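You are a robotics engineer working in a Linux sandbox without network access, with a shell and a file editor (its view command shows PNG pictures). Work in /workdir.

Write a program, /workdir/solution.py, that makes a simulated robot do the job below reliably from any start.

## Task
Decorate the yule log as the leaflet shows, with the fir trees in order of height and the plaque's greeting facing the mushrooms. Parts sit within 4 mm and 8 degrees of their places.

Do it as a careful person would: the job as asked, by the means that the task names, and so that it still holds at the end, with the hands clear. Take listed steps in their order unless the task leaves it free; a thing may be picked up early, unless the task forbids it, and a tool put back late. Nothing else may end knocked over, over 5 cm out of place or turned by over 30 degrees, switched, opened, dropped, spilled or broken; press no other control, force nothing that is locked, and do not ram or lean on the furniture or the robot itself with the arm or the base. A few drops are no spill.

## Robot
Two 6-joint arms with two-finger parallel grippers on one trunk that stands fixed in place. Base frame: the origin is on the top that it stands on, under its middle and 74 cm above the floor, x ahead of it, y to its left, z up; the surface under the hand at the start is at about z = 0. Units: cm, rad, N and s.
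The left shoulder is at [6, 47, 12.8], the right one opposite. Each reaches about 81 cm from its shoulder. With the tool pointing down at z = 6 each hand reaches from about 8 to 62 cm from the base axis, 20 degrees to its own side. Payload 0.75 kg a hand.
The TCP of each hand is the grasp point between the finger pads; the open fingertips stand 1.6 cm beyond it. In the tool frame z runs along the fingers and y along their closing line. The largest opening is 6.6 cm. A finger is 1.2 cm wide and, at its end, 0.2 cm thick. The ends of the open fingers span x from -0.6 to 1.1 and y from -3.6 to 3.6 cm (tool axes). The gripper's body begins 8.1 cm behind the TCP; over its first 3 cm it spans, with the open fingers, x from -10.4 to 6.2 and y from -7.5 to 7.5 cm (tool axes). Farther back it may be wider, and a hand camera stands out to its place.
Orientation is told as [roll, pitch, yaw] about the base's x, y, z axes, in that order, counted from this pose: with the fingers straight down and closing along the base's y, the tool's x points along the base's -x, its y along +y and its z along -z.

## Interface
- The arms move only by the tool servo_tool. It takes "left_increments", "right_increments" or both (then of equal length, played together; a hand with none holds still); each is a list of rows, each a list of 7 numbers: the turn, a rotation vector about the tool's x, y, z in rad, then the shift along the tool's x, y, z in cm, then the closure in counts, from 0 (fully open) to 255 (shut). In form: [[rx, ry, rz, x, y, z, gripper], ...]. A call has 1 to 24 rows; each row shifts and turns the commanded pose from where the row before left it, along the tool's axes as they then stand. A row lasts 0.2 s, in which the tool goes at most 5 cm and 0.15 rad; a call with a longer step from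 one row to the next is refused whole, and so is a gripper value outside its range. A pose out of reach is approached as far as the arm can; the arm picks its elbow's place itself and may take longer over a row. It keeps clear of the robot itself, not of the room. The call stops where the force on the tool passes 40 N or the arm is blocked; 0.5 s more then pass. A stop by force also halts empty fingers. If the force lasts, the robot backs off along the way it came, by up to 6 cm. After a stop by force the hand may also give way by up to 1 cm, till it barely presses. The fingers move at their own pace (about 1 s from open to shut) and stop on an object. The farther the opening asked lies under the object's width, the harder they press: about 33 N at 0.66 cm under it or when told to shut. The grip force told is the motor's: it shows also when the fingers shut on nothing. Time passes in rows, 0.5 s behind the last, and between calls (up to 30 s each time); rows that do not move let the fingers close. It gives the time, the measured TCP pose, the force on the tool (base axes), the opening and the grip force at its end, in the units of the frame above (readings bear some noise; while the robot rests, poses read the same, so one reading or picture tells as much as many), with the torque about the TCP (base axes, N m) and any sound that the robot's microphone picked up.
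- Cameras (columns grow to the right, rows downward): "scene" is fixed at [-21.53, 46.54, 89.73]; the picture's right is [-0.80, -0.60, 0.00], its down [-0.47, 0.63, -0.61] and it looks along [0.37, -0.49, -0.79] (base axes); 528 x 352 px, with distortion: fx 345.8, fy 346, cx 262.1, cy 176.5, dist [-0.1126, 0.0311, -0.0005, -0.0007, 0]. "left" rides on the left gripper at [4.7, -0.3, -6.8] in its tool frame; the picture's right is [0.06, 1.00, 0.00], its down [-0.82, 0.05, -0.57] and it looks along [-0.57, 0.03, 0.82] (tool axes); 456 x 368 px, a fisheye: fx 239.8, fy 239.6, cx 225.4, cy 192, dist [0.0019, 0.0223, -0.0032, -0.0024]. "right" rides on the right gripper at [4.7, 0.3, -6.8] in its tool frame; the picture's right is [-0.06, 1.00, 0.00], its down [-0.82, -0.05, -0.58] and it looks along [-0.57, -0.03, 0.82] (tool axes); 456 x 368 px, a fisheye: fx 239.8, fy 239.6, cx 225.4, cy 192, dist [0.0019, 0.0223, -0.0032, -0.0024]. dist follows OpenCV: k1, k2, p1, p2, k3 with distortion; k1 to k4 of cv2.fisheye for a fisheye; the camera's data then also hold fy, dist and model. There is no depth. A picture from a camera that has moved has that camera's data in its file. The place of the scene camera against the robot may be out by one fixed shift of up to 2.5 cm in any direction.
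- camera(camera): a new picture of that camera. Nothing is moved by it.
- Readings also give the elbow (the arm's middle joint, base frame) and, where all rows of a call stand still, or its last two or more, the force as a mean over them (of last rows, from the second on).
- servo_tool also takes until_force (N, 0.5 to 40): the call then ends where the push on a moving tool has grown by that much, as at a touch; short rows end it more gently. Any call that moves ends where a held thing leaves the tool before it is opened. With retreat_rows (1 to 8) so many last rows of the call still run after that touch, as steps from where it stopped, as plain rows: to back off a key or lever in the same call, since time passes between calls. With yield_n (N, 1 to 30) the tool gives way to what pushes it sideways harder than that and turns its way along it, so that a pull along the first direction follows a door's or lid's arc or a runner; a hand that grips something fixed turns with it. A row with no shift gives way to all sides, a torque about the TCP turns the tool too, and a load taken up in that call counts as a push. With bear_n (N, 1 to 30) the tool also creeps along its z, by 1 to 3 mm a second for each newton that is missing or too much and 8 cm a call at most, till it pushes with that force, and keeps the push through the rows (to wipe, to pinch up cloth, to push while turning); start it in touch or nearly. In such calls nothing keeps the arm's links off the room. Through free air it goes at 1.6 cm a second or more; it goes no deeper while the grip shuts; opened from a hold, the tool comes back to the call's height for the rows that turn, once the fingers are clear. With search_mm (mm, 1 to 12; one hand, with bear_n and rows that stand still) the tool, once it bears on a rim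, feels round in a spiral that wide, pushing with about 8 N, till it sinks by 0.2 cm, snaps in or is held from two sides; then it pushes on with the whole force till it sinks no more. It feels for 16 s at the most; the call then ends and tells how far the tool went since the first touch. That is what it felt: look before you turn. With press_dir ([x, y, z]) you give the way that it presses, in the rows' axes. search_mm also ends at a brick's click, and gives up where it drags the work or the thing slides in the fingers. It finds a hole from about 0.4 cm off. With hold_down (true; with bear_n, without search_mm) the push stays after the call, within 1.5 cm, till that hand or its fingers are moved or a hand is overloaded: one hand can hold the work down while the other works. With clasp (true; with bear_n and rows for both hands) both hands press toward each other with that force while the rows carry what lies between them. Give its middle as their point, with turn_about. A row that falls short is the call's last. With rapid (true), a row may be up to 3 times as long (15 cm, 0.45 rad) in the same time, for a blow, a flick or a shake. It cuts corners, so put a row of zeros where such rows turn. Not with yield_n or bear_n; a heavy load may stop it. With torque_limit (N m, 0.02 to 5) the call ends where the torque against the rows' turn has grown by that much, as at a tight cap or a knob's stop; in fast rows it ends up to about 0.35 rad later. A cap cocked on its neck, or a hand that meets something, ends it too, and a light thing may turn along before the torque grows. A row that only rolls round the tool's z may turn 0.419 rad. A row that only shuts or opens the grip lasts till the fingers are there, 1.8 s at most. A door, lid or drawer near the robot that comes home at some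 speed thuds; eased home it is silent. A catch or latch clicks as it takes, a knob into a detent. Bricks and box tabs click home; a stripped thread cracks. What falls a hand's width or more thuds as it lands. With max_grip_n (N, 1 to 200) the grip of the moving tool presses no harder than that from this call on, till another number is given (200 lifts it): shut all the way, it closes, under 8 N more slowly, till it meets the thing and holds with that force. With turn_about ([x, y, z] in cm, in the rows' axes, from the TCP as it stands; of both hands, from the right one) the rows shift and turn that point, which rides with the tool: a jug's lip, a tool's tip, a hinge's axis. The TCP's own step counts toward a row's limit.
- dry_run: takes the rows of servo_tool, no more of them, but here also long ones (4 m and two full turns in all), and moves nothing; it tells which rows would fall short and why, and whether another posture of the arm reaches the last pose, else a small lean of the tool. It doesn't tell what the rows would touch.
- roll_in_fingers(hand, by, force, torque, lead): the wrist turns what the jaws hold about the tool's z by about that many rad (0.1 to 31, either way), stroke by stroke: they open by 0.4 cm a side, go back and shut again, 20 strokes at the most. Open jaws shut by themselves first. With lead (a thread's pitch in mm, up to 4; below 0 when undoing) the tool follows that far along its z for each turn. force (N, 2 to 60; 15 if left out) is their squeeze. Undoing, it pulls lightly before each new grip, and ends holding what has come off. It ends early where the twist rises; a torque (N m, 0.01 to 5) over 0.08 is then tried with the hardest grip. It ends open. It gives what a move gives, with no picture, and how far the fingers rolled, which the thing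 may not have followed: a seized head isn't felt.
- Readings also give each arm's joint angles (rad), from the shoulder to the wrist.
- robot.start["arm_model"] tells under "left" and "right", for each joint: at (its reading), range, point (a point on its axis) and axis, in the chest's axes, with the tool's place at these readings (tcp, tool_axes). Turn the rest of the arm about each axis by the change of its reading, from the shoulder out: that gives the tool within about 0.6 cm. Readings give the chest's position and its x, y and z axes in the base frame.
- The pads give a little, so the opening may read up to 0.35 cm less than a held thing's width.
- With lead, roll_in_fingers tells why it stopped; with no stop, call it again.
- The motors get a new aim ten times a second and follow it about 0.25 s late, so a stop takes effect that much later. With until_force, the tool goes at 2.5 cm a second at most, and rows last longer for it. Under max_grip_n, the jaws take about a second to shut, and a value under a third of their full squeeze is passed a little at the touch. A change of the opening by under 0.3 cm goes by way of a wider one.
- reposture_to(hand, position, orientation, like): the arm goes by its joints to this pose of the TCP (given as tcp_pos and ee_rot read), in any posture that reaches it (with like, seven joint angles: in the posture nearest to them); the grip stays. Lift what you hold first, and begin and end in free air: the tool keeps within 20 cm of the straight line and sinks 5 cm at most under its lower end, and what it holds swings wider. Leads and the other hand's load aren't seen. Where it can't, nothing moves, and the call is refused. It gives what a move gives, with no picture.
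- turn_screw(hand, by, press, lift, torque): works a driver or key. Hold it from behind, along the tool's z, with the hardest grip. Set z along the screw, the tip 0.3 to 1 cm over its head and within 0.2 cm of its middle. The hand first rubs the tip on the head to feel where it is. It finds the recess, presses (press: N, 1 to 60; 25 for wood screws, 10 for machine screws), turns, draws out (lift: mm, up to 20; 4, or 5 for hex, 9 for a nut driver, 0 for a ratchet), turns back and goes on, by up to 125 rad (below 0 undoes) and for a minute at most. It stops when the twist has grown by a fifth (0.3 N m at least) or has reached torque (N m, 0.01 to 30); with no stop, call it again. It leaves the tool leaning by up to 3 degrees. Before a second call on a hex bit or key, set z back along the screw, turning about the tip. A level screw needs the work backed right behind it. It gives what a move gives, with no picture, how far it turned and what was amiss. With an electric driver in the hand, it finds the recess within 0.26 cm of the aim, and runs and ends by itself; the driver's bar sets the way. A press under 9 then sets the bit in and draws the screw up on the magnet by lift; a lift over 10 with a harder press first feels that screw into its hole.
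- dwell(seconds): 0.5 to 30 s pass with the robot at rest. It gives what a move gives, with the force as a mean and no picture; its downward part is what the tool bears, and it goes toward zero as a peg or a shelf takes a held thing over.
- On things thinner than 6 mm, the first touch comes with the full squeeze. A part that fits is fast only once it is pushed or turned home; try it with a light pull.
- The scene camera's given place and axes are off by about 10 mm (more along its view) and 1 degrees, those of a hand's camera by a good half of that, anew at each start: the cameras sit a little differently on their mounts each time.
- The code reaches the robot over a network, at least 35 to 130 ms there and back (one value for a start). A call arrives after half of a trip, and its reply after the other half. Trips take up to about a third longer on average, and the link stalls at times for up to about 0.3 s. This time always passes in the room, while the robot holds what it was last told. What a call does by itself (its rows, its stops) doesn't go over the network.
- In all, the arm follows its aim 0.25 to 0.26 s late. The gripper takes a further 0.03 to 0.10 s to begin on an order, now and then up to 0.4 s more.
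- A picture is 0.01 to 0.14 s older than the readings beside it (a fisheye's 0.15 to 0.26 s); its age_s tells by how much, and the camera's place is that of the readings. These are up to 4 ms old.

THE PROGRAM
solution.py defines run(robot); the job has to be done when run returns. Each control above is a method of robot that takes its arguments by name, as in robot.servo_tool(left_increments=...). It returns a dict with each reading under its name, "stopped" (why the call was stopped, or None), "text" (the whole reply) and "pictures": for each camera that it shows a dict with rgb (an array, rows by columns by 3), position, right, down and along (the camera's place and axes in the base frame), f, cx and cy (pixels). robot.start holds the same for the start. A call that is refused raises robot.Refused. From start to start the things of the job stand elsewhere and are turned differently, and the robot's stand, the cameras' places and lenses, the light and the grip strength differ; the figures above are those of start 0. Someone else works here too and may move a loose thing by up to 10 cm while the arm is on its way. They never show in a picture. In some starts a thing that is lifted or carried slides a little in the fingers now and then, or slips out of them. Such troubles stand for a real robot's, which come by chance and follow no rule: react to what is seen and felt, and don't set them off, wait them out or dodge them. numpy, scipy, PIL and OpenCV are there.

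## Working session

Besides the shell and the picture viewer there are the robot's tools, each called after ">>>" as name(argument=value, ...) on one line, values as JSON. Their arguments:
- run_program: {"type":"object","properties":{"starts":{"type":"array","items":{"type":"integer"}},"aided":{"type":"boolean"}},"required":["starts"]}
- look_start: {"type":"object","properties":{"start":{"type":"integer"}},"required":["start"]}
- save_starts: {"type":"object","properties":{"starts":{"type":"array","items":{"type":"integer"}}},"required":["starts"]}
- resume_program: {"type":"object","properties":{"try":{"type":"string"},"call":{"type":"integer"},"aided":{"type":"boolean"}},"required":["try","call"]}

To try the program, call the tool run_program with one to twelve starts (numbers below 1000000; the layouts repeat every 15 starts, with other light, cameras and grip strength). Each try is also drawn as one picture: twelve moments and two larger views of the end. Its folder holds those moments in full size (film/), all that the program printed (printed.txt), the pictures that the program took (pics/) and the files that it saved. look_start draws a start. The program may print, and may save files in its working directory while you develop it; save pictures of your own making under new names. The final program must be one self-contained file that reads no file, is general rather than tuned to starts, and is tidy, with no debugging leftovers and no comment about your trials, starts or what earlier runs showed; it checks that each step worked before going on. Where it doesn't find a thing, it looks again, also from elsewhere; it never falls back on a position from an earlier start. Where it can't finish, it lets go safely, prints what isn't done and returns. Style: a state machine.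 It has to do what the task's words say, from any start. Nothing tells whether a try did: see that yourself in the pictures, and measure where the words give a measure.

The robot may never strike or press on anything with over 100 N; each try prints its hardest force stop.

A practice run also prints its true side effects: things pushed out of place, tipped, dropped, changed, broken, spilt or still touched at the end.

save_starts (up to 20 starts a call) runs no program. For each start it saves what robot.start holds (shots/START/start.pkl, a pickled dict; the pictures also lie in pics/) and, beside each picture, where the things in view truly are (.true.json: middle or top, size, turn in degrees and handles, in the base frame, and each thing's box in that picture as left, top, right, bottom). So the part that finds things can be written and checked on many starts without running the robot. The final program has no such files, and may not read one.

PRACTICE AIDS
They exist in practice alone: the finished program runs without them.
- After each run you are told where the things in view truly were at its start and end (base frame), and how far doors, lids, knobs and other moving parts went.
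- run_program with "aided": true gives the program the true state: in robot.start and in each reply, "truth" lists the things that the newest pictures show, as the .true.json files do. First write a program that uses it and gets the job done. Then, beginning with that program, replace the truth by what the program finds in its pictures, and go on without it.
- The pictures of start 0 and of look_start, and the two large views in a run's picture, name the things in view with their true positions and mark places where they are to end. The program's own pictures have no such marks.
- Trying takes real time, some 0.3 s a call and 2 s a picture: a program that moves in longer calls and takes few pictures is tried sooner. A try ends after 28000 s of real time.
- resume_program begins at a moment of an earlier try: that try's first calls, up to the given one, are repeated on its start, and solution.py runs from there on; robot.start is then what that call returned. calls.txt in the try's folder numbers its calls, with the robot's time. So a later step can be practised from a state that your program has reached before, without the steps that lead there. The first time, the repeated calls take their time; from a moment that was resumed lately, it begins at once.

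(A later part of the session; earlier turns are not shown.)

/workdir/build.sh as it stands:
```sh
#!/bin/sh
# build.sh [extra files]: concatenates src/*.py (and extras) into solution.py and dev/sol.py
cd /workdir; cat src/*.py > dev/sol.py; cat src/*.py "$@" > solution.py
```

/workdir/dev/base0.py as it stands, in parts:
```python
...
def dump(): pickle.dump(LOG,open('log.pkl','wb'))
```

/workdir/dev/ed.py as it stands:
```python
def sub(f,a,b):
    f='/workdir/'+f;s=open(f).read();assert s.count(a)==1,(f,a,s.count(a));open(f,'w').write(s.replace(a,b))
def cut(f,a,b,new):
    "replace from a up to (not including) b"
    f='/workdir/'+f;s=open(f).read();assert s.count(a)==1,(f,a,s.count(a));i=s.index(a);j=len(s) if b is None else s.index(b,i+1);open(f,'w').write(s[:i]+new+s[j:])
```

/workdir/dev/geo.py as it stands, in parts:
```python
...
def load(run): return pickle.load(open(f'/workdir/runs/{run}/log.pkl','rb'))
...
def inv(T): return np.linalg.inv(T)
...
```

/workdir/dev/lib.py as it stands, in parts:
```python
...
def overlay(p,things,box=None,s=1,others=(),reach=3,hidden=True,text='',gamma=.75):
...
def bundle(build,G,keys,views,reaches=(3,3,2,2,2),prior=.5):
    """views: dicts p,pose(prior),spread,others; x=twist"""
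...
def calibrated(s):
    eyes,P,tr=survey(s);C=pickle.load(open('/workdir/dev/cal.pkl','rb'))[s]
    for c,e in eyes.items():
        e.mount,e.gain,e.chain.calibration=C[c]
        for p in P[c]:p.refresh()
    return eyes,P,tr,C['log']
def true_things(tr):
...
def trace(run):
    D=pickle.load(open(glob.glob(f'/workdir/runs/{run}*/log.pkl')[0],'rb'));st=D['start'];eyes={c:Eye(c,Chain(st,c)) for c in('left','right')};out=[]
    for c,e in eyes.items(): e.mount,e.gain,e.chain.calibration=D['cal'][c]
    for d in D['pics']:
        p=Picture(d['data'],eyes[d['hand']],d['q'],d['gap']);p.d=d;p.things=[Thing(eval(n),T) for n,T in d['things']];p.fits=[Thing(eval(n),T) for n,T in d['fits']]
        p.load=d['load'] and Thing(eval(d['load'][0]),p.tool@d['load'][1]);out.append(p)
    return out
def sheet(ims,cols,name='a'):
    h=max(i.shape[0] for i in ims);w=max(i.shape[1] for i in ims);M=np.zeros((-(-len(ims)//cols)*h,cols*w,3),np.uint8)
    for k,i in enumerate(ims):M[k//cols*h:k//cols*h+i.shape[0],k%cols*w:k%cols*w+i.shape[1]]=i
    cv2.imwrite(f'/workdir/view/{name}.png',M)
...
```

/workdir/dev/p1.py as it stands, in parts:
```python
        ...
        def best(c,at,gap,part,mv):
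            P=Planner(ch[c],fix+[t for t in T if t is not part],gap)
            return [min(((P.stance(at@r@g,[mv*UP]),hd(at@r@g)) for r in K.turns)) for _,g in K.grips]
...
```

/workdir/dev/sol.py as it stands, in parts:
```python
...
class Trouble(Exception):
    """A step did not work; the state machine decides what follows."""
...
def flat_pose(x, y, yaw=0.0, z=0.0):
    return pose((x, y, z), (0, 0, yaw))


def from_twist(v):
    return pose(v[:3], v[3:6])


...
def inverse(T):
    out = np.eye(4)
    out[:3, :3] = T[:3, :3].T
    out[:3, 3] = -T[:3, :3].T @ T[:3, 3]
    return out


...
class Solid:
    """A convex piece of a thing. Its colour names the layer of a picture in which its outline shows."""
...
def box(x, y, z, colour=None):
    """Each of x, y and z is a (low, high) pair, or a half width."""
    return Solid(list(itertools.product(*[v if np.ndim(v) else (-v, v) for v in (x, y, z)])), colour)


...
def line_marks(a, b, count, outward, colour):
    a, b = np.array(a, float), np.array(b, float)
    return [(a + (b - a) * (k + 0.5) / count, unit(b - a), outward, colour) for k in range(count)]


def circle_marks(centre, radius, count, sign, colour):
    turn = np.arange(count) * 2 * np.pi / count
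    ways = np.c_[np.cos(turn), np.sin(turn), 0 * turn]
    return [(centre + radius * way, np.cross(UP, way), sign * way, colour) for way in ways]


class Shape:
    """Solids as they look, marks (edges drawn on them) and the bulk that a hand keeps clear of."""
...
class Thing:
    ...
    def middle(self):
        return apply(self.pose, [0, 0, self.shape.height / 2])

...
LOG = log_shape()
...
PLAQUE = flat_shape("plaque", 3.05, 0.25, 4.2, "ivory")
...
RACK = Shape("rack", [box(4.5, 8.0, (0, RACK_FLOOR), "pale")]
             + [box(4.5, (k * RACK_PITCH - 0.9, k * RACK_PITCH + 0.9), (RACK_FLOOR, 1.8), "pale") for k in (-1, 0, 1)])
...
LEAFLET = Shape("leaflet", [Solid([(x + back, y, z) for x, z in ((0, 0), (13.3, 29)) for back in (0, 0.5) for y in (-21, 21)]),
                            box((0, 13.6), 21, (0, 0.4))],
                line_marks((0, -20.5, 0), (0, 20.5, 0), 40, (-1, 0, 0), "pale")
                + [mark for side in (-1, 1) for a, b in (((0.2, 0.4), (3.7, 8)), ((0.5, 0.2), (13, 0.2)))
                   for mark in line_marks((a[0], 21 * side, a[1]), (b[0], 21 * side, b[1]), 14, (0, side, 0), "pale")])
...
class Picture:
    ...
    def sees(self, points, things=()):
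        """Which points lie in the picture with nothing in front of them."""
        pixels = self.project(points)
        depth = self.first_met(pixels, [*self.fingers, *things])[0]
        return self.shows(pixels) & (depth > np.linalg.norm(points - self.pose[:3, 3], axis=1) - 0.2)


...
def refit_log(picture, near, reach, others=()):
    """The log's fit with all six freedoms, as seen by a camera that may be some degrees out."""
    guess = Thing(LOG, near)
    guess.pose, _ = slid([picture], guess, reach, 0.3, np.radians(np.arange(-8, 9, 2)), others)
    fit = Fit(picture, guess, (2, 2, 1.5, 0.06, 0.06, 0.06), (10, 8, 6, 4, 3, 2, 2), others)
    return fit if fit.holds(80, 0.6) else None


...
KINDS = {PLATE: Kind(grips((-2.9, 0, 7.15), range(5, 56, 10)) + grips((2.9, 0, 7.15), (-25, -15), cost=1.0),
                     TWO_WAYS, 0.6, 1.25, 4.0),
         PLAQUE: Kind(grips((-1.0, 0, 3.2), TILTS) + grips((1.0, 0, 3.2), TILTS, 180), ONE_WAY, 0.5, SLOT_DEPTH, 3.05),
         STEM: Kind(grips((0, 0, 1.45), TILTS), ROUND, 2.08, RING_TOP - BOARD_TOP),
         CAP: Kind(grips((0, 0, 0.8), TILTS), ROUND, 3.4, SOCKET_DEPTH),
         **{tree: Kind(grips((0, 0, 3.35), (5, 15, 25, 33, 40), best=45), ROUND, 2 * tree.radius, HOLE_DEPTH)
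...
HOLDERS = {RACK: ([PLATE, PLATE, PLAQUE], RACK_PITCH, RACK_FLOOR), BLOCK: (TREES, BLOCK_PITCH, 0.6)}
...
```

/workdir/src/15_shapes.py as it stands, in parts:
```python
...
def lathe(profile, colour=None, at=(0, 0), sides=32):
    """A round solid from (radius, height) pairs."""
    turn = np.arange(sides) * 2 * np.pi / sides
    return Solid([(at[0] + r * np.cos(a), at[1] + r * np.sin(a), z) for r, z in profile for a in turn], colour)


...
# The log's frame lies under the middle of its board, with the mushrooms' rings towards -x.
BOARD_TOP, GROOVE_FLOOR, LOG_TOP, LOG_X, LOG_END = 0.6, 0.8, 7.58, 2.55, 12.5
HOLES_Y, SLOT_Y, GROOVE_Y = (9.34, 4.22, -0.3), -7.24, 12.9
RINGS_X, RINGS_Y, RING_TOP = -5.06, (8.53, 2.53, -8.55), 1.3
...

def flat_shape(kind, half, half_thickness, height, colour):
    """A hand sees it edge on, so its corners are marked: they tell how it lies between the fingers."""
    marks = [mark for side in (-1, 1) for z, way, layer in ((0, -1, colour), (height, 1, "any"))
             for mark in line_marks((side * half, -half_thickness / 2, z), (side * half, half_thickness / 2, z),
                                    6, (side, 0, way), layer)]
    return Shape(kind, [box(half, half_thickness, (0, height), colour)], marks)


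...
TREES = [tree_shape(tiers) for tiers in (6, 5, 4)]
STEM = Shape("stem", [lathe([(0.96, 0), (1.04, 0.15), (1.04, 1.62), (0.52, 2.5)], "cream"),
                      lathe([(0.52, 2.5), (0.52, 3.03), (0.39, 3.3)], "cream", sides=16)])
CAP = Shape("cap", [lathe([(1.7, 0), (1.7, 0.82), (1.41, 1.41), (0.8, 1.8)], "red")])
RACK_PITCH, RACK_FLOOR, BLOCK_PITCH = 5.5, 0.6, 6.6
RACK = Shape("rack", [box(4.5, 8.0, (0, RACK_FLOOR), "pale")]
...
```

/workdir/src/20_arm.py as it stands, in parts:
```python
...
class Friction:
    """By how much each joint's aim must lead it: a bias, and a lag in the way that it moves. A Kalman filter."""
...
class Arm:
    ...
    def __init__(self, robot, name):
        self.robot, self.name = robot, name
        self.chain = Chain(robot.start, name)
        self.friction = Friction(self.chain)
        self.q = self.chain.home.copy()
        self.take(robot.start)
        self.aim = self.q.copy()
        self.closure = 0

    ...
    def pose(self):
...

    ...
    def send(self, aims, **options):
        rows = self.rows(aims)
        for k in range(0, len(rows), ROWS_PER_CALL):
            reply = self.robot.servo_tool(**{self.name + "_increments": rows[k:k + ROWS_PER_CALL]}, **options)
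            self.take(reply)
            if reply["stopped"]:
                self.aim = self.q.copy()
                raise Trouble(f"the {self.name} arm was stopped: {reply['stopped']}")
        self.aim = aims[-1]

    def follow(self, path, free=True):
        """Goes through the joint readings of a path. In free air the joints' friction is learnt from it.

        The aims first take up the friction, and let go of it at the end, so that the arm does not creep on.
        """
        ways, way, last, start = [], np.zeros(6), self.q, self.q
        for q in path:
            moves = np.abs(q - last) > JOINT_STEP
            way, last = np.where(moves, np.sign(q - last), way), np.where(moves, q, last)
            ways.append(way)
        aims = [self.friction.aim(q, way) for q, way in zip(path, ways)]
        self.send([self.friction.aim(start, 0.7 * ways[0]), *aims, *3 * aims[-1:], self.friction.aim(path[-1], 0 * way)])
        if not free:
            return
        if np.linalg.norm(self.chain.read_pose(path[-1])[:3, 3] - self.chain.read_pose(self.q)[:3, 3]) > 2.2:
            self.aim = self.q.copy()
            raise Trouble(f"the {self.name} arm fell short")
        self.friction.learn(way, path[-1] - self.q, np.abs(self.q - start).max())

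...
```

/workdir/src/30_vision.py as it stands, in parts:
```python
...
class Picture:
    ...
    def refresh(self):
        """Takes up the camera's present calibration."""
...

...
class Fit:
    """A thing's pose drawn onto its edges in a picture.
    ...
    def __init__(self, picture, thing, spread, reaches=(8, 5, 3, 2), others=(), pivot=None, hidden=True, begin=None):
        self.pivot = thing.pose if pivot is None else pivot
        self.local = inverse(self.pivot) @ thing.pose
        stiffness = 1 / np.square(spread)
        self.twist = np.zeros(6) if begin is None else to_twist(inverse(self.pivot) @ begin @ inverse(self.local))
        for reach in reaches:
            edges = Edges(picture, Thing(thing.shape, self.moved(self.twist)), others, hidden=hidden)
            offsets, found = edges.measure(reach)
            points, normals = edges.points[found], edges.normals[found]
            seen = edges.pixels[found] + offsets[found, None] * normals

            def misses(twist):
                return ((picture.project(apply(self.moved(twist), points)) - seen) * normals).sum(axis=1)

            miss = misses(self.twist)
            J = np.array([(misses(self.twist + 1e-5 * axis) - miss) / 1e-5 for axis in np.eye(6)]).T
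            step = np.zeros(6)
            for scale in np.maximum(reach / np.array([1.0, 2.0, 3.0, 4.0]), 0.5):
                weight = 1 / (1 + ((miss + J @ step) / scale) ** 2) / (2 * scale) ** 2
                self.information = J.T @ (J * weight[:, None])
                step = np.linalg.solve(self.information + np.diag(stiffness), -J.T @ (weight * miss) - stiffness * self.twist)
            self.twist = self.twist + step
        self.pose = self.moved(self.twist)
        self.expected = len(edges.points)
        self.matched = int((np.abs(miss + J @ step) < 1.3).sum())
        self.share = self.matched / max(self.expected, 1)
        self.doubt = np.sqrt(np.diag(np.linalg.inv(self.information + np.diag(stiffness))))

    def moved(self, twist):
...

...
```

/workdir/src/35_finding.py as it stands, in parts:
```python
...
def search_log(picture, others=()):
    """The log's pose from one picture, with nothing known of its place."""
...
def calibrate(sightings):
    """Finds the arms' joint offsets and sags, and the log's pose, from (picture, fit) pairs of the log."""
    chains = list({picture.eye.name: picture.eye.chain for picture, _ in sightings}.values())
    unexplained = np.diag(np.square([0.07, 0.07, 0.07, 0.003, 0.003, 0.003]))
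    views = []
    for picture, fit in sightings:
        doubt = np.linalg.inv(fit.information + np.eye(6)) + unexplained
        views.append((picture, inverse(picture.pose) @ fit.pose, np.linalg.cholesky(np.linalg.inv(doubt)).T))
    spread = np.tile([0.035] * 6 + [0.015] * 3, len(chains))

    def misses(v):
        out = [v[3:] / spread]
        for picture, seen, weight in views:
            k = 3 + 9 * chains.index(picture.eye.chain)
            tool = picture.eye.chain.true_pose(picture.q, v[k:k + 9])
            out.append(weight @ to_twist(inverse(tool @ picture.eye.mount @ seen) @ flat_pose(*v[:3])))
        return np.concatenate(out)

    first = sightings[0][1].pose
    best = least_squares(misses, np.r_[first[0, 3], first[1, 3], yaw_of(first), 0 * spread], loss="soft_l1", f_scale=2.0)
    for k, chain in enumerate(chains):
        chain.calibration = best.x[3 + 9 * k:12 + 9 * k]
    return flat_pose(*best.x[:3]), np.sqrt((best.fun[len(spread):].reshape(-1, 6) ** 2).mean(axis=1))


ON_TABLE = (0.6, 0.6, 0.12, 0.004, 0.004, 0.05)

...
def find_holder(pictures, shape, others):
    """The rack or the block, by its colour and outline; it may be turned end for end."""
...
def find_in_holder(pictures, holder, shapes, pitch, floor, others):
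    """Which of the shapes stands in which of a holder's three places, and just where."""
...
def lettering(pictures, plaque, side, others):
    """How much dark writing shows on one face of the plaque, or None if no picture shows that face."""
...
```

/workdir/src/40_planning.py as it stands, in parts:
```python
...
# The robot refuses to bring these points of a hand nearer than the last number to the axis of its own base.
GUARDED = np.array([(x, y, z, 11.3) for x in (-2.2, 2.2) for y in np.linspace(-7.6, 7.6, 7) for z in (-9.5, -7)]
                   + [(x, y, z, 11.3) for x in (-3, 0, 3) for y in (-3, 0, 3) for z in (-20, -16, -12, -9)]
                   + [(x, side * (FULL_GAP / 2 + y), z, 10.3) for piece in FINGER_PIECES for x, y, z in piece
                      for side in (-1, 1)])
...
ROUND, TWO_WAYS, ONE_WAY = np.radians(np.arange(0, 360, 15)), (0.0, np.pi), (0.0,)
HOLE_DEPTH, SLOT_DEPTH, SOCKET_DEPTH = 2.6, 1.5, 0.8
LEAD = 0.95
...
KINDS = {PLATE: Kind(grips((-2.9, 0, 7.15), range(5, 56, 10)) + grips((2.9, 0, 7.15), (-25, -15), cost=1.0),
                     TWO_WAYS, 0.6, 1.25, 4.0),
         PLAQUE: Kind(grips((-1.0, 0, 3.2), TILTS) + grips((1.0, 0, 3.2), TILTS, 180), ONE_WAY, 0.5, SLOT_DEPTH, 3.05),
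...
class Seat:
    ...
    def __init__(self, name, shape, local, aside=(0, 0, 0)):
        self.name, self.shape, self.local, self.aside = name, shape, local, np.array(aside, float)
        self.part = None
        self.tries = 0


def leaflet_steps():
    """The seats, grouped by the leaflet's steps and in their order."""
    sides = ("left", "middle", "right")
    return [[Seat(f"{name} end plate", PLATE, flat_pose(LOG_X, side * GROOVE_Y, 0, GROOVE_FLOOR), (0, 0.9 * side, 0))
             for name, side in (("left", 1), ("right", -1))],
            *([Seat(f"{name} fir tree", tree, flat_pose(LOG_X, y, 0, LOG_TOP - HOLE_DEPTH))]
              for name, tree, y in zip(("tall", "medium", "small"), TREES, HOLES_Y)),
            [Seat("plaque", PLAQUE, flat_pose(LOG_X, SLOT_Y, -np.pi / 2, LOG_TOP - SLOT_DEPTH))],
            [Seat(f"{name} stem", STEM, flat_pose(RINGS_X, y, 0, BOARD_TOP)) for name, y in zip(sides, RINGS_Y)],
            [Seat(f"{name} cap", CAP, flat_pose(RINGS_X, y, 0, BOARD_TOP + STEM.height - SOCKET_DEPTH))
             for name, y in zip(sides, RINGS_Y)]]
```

View /workdir/view/a.png

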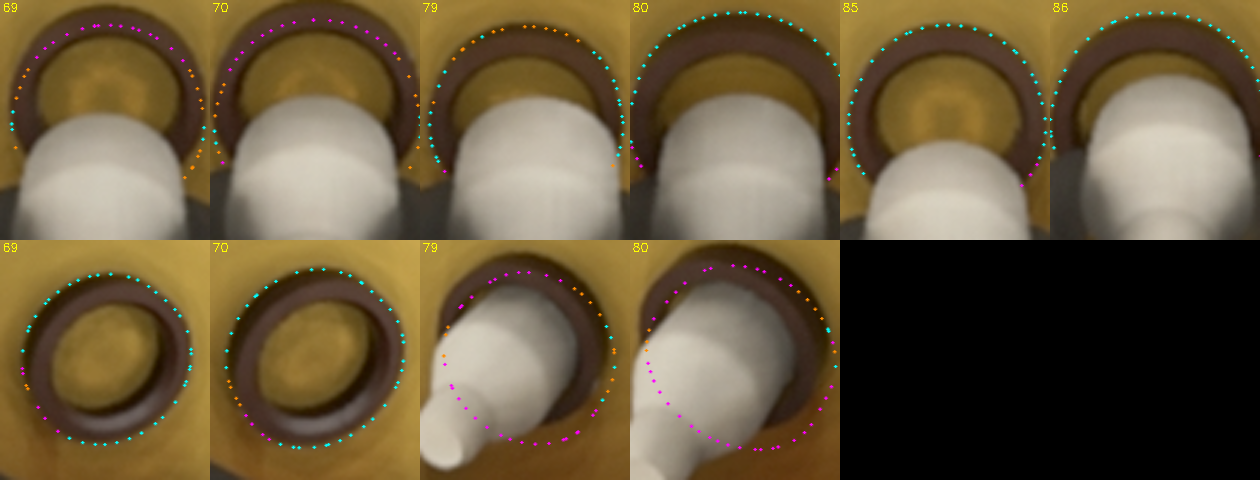

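```bash
cd /workdir/dev && cat > b4.py <<'E'
from lib import *
def build(G):
    B=G['B'];TOP=G['top'];X=G['X']
    bend=np.linspace(0,np.pi/2,9)
    section=[(s*(G['w']-G['rc']+G['rc']*np.cos(a)),TOP-G['rc']+G['rc']*np.sin(a)) for s in(-1,1) for a in bend]+[(-G['w'],B),(G['w'],B)]
    so=[Solid([(sx*(8-i),sy*(16-i),z) for sx in(-1,1) for sy in(-1,1) for i,z in((0,G['lo']),(0,B-G['bv']),(G['bv'],B))],'gold'),
        Solid([(X+x,y,z) for x,z in section for y in(-G['end'],G['end'])],'not gold')];marks=[]
    for side in(-1,1):
        so.append(box((X-G['gx'],X+G['gx']),sorted((side*G['g0'],side*G['g1'])),(B,G['gz']),'not gold'))
        so+=[box(sorted((X+w*G['s0'],X+w*G['gx'])),sorted((side*G['sy'],side*G['g0'])),(B,G['gz']),'not gold') for w in(-1,1)]
        for x,way in((G['so'],side),(G['si'],-side)): marks+=line_marks((X+side*x,G['sl']-3,TOP),(X+side*x,G['sl']+3,TOP),10,(way,0,0),'white')
        marks+=[m for way in(-1,1) for m in 2*line_marks((X+way*.4,G['sl']+side*G['sh'],TOP),(X+way*.66,G['sl']+side*G['sh'],TOP),1,(0,side,0),'white')]
    for k in range(3):
        marks+=circle_marks((X,G[f'h{k}'],TOP),G['ho'],20,1,'white')+circle_marks((X,G[f'h{k}'],TOP),G['hi'],10,-1,'white')
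        for a in np.arange(16)*np.pi/8:
            so.append(Solid([(G[f'x{k}']+r*np.cos(a+d),G[f'y{k}']+r*np.sin(a+d),z) for r,ds in((G['ri'],(0,2)),(G['ro'],(0,1,2))) for d in np.array(ds)*np.pi/16 for z in(B,G['rz'])],'not gold'))
    return Shape('log',so,marks)
G0=dict(B=.8,top=7.6,X=2.55,w=4.,rc=3.,lo=.15,bv=.1,end=12.5,gx=4.66,g0=13.3,g1=13.95,gz=2.,s0=4.15,sy=12.2,so=.68,si=.38,sl=-7.24,sh=3.185,h0=9.3,h1=4.22,h2=-.3,ho=.84,hi=.45,x0=-5.05,x1=-5.3,x2=-5.05,y0=8.5,y1=2.5,y2=-8.5,ri=1.16,ro=1.52,rz=1.4)
def views(run,step=1):
    V=[]
    for p in trace(run):
        if p.d['state']=='survey':
            lg=[t for t in trace0[run] if t.shape is LOG][0];f=refit_log(p,lg.pose,.6) if p.sees(lg.middle[None]+(0,0,4))[0] else None
            if f: V.append(dict(p=p,pose=f.pose,spread=np.array([.5,.5,.5,.02,.02,.02])))
        else:
            lg=[t for t in p.fits if t.shape is LOG]
            if lg: V.append(dict(p=p,pose=lg[0].pose,spread=np.array([.3,.3,.3,.008,.008,.008]),others=[t for t in p.things if t.shape in KINDS]+([p.load] if p.load else [])))
    return V
trace0={}
if __name__=='__main__':
    run=sys.argv[1];trace0[run]=trace(run)[17].things;V=views(run);G=dict(G0);print(len(V))
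    bundle(build,G,[k for k in G if k not in('B','top')],V,reaches=(3,2,2),prior=.1)
    pickle.dump((G,[(v['p'].d['data']['rgb'].sum(),v['pose']@from_twist(v['x'])) for v in V]),open(f'G_{run}.pkl','wb'))
    print('mean shift',np.array([v['x'][:3] for v in V]).mean(0))
E
(python b4.py 014_start22 > /tmp/o1 2>&1 &) ; time python b4.py 013_start5; sleep 20; cat /tmp/o1
```

```text
34
med 0.194 X=2.580(0.007) w=3.995(0.006) rc=2.838(0.026) lo=0.632(0.015) bv=0.054(0.051) end=12.516(0.015) gx=4.699(0.010) g0=13.209(0.020) g1=13.889(0.011) gz=2.034(0.051) s0=4.086(0.069) sy=12.165(0.024) so=0.676(0.006) si=0.363(0.007) sl=-7.235(0.015) sh=3.186(0.010) h0=9.316(0.014) h1=4.200(0.014) h2=-0.311(0.014) ho=0.830(0.003) hi=0.464(0.004) x0=-5.018(0.009) x1=-5.325(0.008) x2=-5.036(0.009) y0=8.513(0.011) y1=2.504(0.011) y2=-8.516(0.013) ri=1.140(0.004) ro=1.550(0.004) rz=1.330(0.013)
mean shift [-0.02 -0.    0.  ]
44
med 0.162 X=2.586(0.005) w=3.995(0.006) rc=2.814(0.033) lo=0.711(0.028) bv=0.118(0.010) end=12.537(0.017) gx=4.689(0.008) g0=13.214(0.014) g1=13.902(0.009) gz=2.061(0.045) s0=4.098(0.058) sy=12.176(0.021) so=0.689(0.006) si=0.364(0.007) sl=-7.240(0.013) sh=3.194(0.010) h0=9.337(0.012) h1=4.218(0.012) h2=-0.308(0.012) ho=0.839(0.003) hi=0.450(0.005) x0=-5.030(0.004) x1=-5.339(0.005) x2=-5.040(0.005) y0=8.512(0.006) y1=2.501(0.007) y2=-8.531(0.007) ri=1.148(0.003) ro=1.545(0.002) rz=1.364(0.004)
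mean shift [-0.03 -0.   -0.04]
real	0m21.807s
user	0m20.866s
sys	0m0.757s
```

```bash
cd /workdir/dev && python - <<'E'
from ed import *
f='src/15_shapes.py'
cut(f,'BOARD_TOP, GROOVE_FLOOR','def flat_shape','''BOARD_TOP, LOG_TOP, LOG_X, LOG_END = 0.8, 7.6, 2.58, 12.52
HOLES_Y, SLOT_Y, GROOVE_Y = (9.33, 4.21, -0.31), -7.24, 12.87
RINGS, RING_TOP = ((-5.03, 8.515), (-5.335, 2.5), (-5.035, -8.52)), 1.36


def log_shape():
    bend = np.linspace(0, np.pi / 2, 9)
    section = [(side * (1.18 + 2.82 * np.cos(a)), LOG_TOP - 2.82 + 2.82 * np.sin(a)) for side in (-1, 1) for a in bend]
    section += [(-4.0, BOARD_TOP), (4.0, BOARD_TOP)]
    solids = [Solid([(x * (8 - bevel), y * (16 - bevel), z) for x in (-1, 1) for y in (-1, 1)
                     for bevel, z in ((0, 0.62), (0, 0.7), (0.1, BOARD_TOP))], "gold"),
              Solid([(LOG_X + x, y, z) for x, z in section for y in (-LOG_END, LOG_END)], "not gold")]
    marks = []
    for side in (-1, 1):
        solids.append(box((LOG_X - 4.69, LOG_X + 4.69), sorted((side * 13.21, side * 13.9)), (BOARD_TOP, 2.04), "not gold"))
        solids += [box(sorted((LOG_X + way * 4.1, LOG_X + way * 4.69)), sorted((side * 12.17, side * 13.21)),
                       (BOARD_TOP, 2.04), "not gold") for way in (-1, 1)]
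        for x, way in ((0.685, side), (0.364, -side)):
            marks += line_marks((LOG_X + side * x, SLOT_Y - 3, LOG_TOP), (LOG_X + side * x, SLOT_Y + 3, LOG_TOP),
                                10, (way, 0, 0), "white")
        marks += [mark for way in (-1, 1) for mark in 2 * line_marks(
            (LOG_X + way * 0.4, SLOT_Y + side * 3.19, LOG_TOP), (LOG_X + way * 0.66, SLOT_Y + side * 3.19, LOG_TOP),
            1, (0, side, 0), "white")]
    for y in HOLES_Y:
        marks += circle_marks((LOG_X, y, LOG_TOP), 0.835, 20, 1, "white")
        marks += circle_marks((LOG_X, y, LOG_TOP), 0.455, 10, -1, "white")
    bulk = solids + [lathe([(1.55, BOARD_TOP), (1.55, RING_TOP)], at=at, sides=12) for at in RINGS]
    for (x, y), begin in itertools.product(RINGS, np.arange(16) * np.pi / 8):
        solids.append(Solid([(x + r * np.cos(begin + k * np.pi / 16), y + r * np.sin(begin + k * np.pi / 16), z)
                             for r, k in ((1.145, 0), (1.145, 2), (1.547, 0), (1.547, 1), (1.547, 2))
                             for z in (BOARD_TOP, RING_TOP)], "not gold"))
    return Shape("log", solids, marks, bulk)


''')
cut(f,'STEM = Shape','RACK_PITCH,','''STEM = Shape("stem", [lathe([(0.93, 0), (1.04, 0.15), (1.04, 1.63), (0.51, 2.54)], "cream"),
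                      lathe([(0.51, 2.54), (0.51, 3.13), (0.42, 3.28)], "cream", sides=16)])
CAP = Shape("cap", [lathe([(1.67, 0), (1.7, 0.1), (1.7, 0.88), (1.44, 1.41), (0.8, 1.8)], "red")])
''')
f='src/40_planning.py'
sub(f,'= 2.6, 1.5, 0.8','= 2.38, 1.2, 0.8')
sub(f,'GROOVE_FLOOR','BOARD_TOP')
sub(f,'flat_pose(RINGS_X, y, 0, BOARD_TOP)) for name, y in zip(sides, RINGS_Y)','flat_pose(*at, 0, BOARD_TOP)) for name, at in zip(sides, RINGS)')
sub(f,'''flat_pose(RINGS_X, y, 0, BOARD_TOP + STEM.height - SOCKET_DEPTH))
             for name, y in zip(sides, RINGS_Y)]]''','''flat_pose(*at, 0, BOARD_TOP + STEM.height - SOCKET_DEPTH))
             for name, at in zip(sides, RINGS)]]''')
sub(f,'TWO_WAYS, 0.6, 1.25, 4.0','TWO_WAYS, 0.6, 1.24, 4.0')
E
cd .. && ./build.sh dev/trace.py && cd dev && cat > b5.py <<'E'
from b4 import *
G1=pickle.load(open('G_014_start22.pkl','rb'))[0]
for s in map(int,sys.argv[1:]):
    eyes,P,tr,lg=calibrated(s);V=[];t0=time.time()
    for p in P['left']+P['right']:
        f=refit_log(p,lg,.6) if p.sees(lg[None,:3,3]+(0,0,7.6))[0] else None
        if f: V.append(dict(p=p,pose=f.pose,spread=np.array([.5,.5,.5,.02,.02,.02]),sh=f.share))
    print(s,len(V),round(np.mean([v['sh'] for v in V]),2),round(time.time()-t0,1),end=' ');bundle(build,dict(G1),'h0 h1 h2 sl x0 x1 x2 y0 y1 y2'.split(),V,reaches=(3,2),prior=.2)
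E
(python b5.py 0 1 2 3 > /tmp/o1 2>&1 &) ; python b5.py 4 6 8 9 10 11 | sed -E 's/\([0-9.]*\)//g'; cat /tmp/o1| sed -E 's/\([0-9.]*\)//g'
```

```text
4 16 0.96 5.0 med 0.157 h0=9.342 h1=4.216 h2=-0.310 sl=-7.250 x0=-5.011 x1=-5.328 x2=-5.026 y0=8.523 y1=2.504 y2=-8.524
6 16 0.95 5.3 med 0.153 h0=9.376 h1=4.251 h2=-0.277 sl=-7.219 x0=-5.025 x1=-5.338 x2=-5.039 y0=8.541 y1=2.524 y2=-8.517
8 16 0.96 5.3 med 0.152 h0=9.339 h1=4.209 h2=-0.320 sl=-7.268 x0=-5.029 x1=-5.338 x2=-5.035 y0=8.527 y1=2.507 y2=-8.537
9 16 0.92 4.6 med 0.196 h0=9.337 h1=4.213 h2=-0.313 sl=-7.246 x0=-5.019 x1=-5.325 x2=-5.026 y0=8.528 y1=2.508 y2=-8.515
10 16 0.95 3.8 med 0.18 h0=9.319 h1=4.195 h2=-0.330 sl=-7.260 x0=-5.021 x1=-5.327 x2=-5.025 y0=8.517 y1=2.496 y2=-8.530
11 16 0.93 4.7 med 0.198 h0=9.349 h1=4.229 h2=-0.299 sl=-7.242 x0=-5.019 x1=-5.325 x2=-5.030 y0=8.526 y1=2.512 y2=-8.525
0 16 0.94 5.2 med 0.175 h0=9.347 h1=4.229 h2=-0.298 sl=-7.236 x0=-5.030 x1=-5.337 x2=-5.037 y0=8.531 y1=2.514 y2=-8.522
1 14 0.95 4.8 med 0.15 h0=9.343 h1=4.210 h2=-0.320 sl=-7.258 x0=-5.033 x1=-5.335 x2=-5.032 y0=8.523 y1=2.500 y2=-8.539
2 15 0.94 4.8 med 0.157 h0=9.343 h1=4.215 h2=-0.311 sl=-7.252 x0=-5.030 x1=-5.333 x2=-5.034 y0=8.534 y1=2.512 y2=-8.526
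3 16 0.94 4.8 med 0.193 h0=9.355 h1=4.228 h2=-0.302 sl=-7.237 x0=-5.008 x1=-5.311 x2=-5.011 y0=8.527 y1=2.511 y2=-8.518
```

```bash
cd /workdir
cd dev && python - <<'E'
from ed import *
f='src/20_arm.py'
sub(f,'''            if reply["stopped"]:
                self.aim = self.q.copy()
                raise Trouble(f"the {self.name} arm was stopped: {reply['stopped']}")
''','''            if reply["stopped"] or "out of reach" in reply["text"]:
                self.aim, self.friction = self.q.copy(), Friction(self.chain)
                raise Trouble(f"the {self.name} arm was stopped: {reply['stopped'] or 'out of reach'}")
''')
sub(f,'''            self.aim = self.q.copy()
            raise Trouble(f"the {self.name} arm fell short")''','''            raise Trouble(f"the {self.name} arm fell short")''')
f='src/40_planning.py'
sub(f,'''GUARDED = np.array([(x, y, z, 11.3)''','''GUARDED = np.array([(x, y, z, 11.8)''')
sub(f,'''(x, y, z, 11.3) for x in (-3, 0, 3)''','''(x, y, z, 11.9) for x in (-3, 0, 3)''')
sub(f,'z, 10.3) for piece','z, 10.6) for piece')
sub(f,'''        self.part = None
        self.tries = 0
''','''        self.part, self.tries = None, 0
''')
f='src/35_finding.py'
sub(f,'''ON_TABLE = (''','''def sight_log(pictures):
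    """(picture, fit) pairs for those pictures of one camera that show the log; each one improves the calibration."""
    first = next(((picture, fit) for picture in pictures if (fit := search_log(picture))), None)
    sightings = [first] if first else []
    for picture in pictures:
        if sightings and picture is not first[0]:
            near = calibrate(sightings)
            picture.refresh()
            if fit := refit_log(picture, near, 3.0):
                sightings.append((picture, fit))
    return sightings


ON_TABLE = (''')
sub(f,'views.append((picture, inverse(picture.pose) @ fit.pose,','views.append((picture, fit.from_camera,')
sub(f,'''    return flat_pose(*best.x[:3]), np.sqrt((best.fun[len(spread):].reshape(-1, 6) ** 2).mean(axis=1))
''','''    return flat_pose(*best.x[:3])
''')
sub('src/30_vision.py','''        self.pose = self.moved(self.twist)
        self.expected''','''        self.pose = self.moved(self.twist)
        self.from_camera = inverse(picture.pose) @ self.pose
        self.expected''')
sub('src/30_vision.py','''        self.doubt = np.sqrt(np.diag(np.linalg.inv(self.information + np.diag(stiffness))))
''','')
E
cat > t12.py <<'E'
from lib import *
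for s in range(12):
    eyes,P,tr,lg=calibrated(s);T=true_things(tr);A=P['left']+P['right'];oth=[t for t in T if t.shape in(LOG,LEAFLET)]
    rack=find_holder(A,RACK,oth);ps=find_in_holder(A,rack,*HOLDERS[RACK],oth);pl=[t for t in ps if t.shape is PLAQUE][0];tp=[t for t in T if t.shape is PLAQUE][0]
    sg=np.sign(pl.pose[:3,1]@tp.pose[:3,1])
    print(s,[lettering(A,pl,side*sg,oth+[rack]+[t for t in ps if t is not pl]) for side in(-1,1)])
E
cd .. && ./build.sh dev/trace.py && cd dev && python t12.py; python - <<'E'
from lib import *
P=trace('014_start22');ims=[]
for n in range(49,61):
    p=P[n];t=p.load or [t for t in p.things if t.shape is PLAQUE][0]
    if n in(49,51,52,53,56,57,59,60):
        f=Fit(p,t,(.3,.3,.2,.01,.01,.01),(10,6,4,3,2),[o for o in p.things if o.shape is not PLAQUE]);ims.append(overlay(p,[Thing(PLAQUE,f.pose)],(t.middle,75,95),2,text=f'{n} {f.matched}/{f.expected}'))
sheet(ims,4)
E
```

```text
0 [0.11072052270174026, 0.0514347180724144]
1 [0.10005098581314087, 0.029329482465982437]
2 [0.10353481024503708, 0.022557837888598442]
3 [0.07443252205848694, 0.02424541488289833]
4 [0.09939411282539368, 0.05424685403704643]
5 [0.11079845577478409, 0.04064455255866051]
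6 [None, None]
7 [0.1063784807920456, 0.039128802716732025]
8 [0.09870878607034683, 0.030271604657173157]
9 [0.06037600710988045, 0.03429938480257988]
10 [0.10543611645698547, 0.03820376470685005]
11 [0.08094792813062668, 0.03763807937502861]
```

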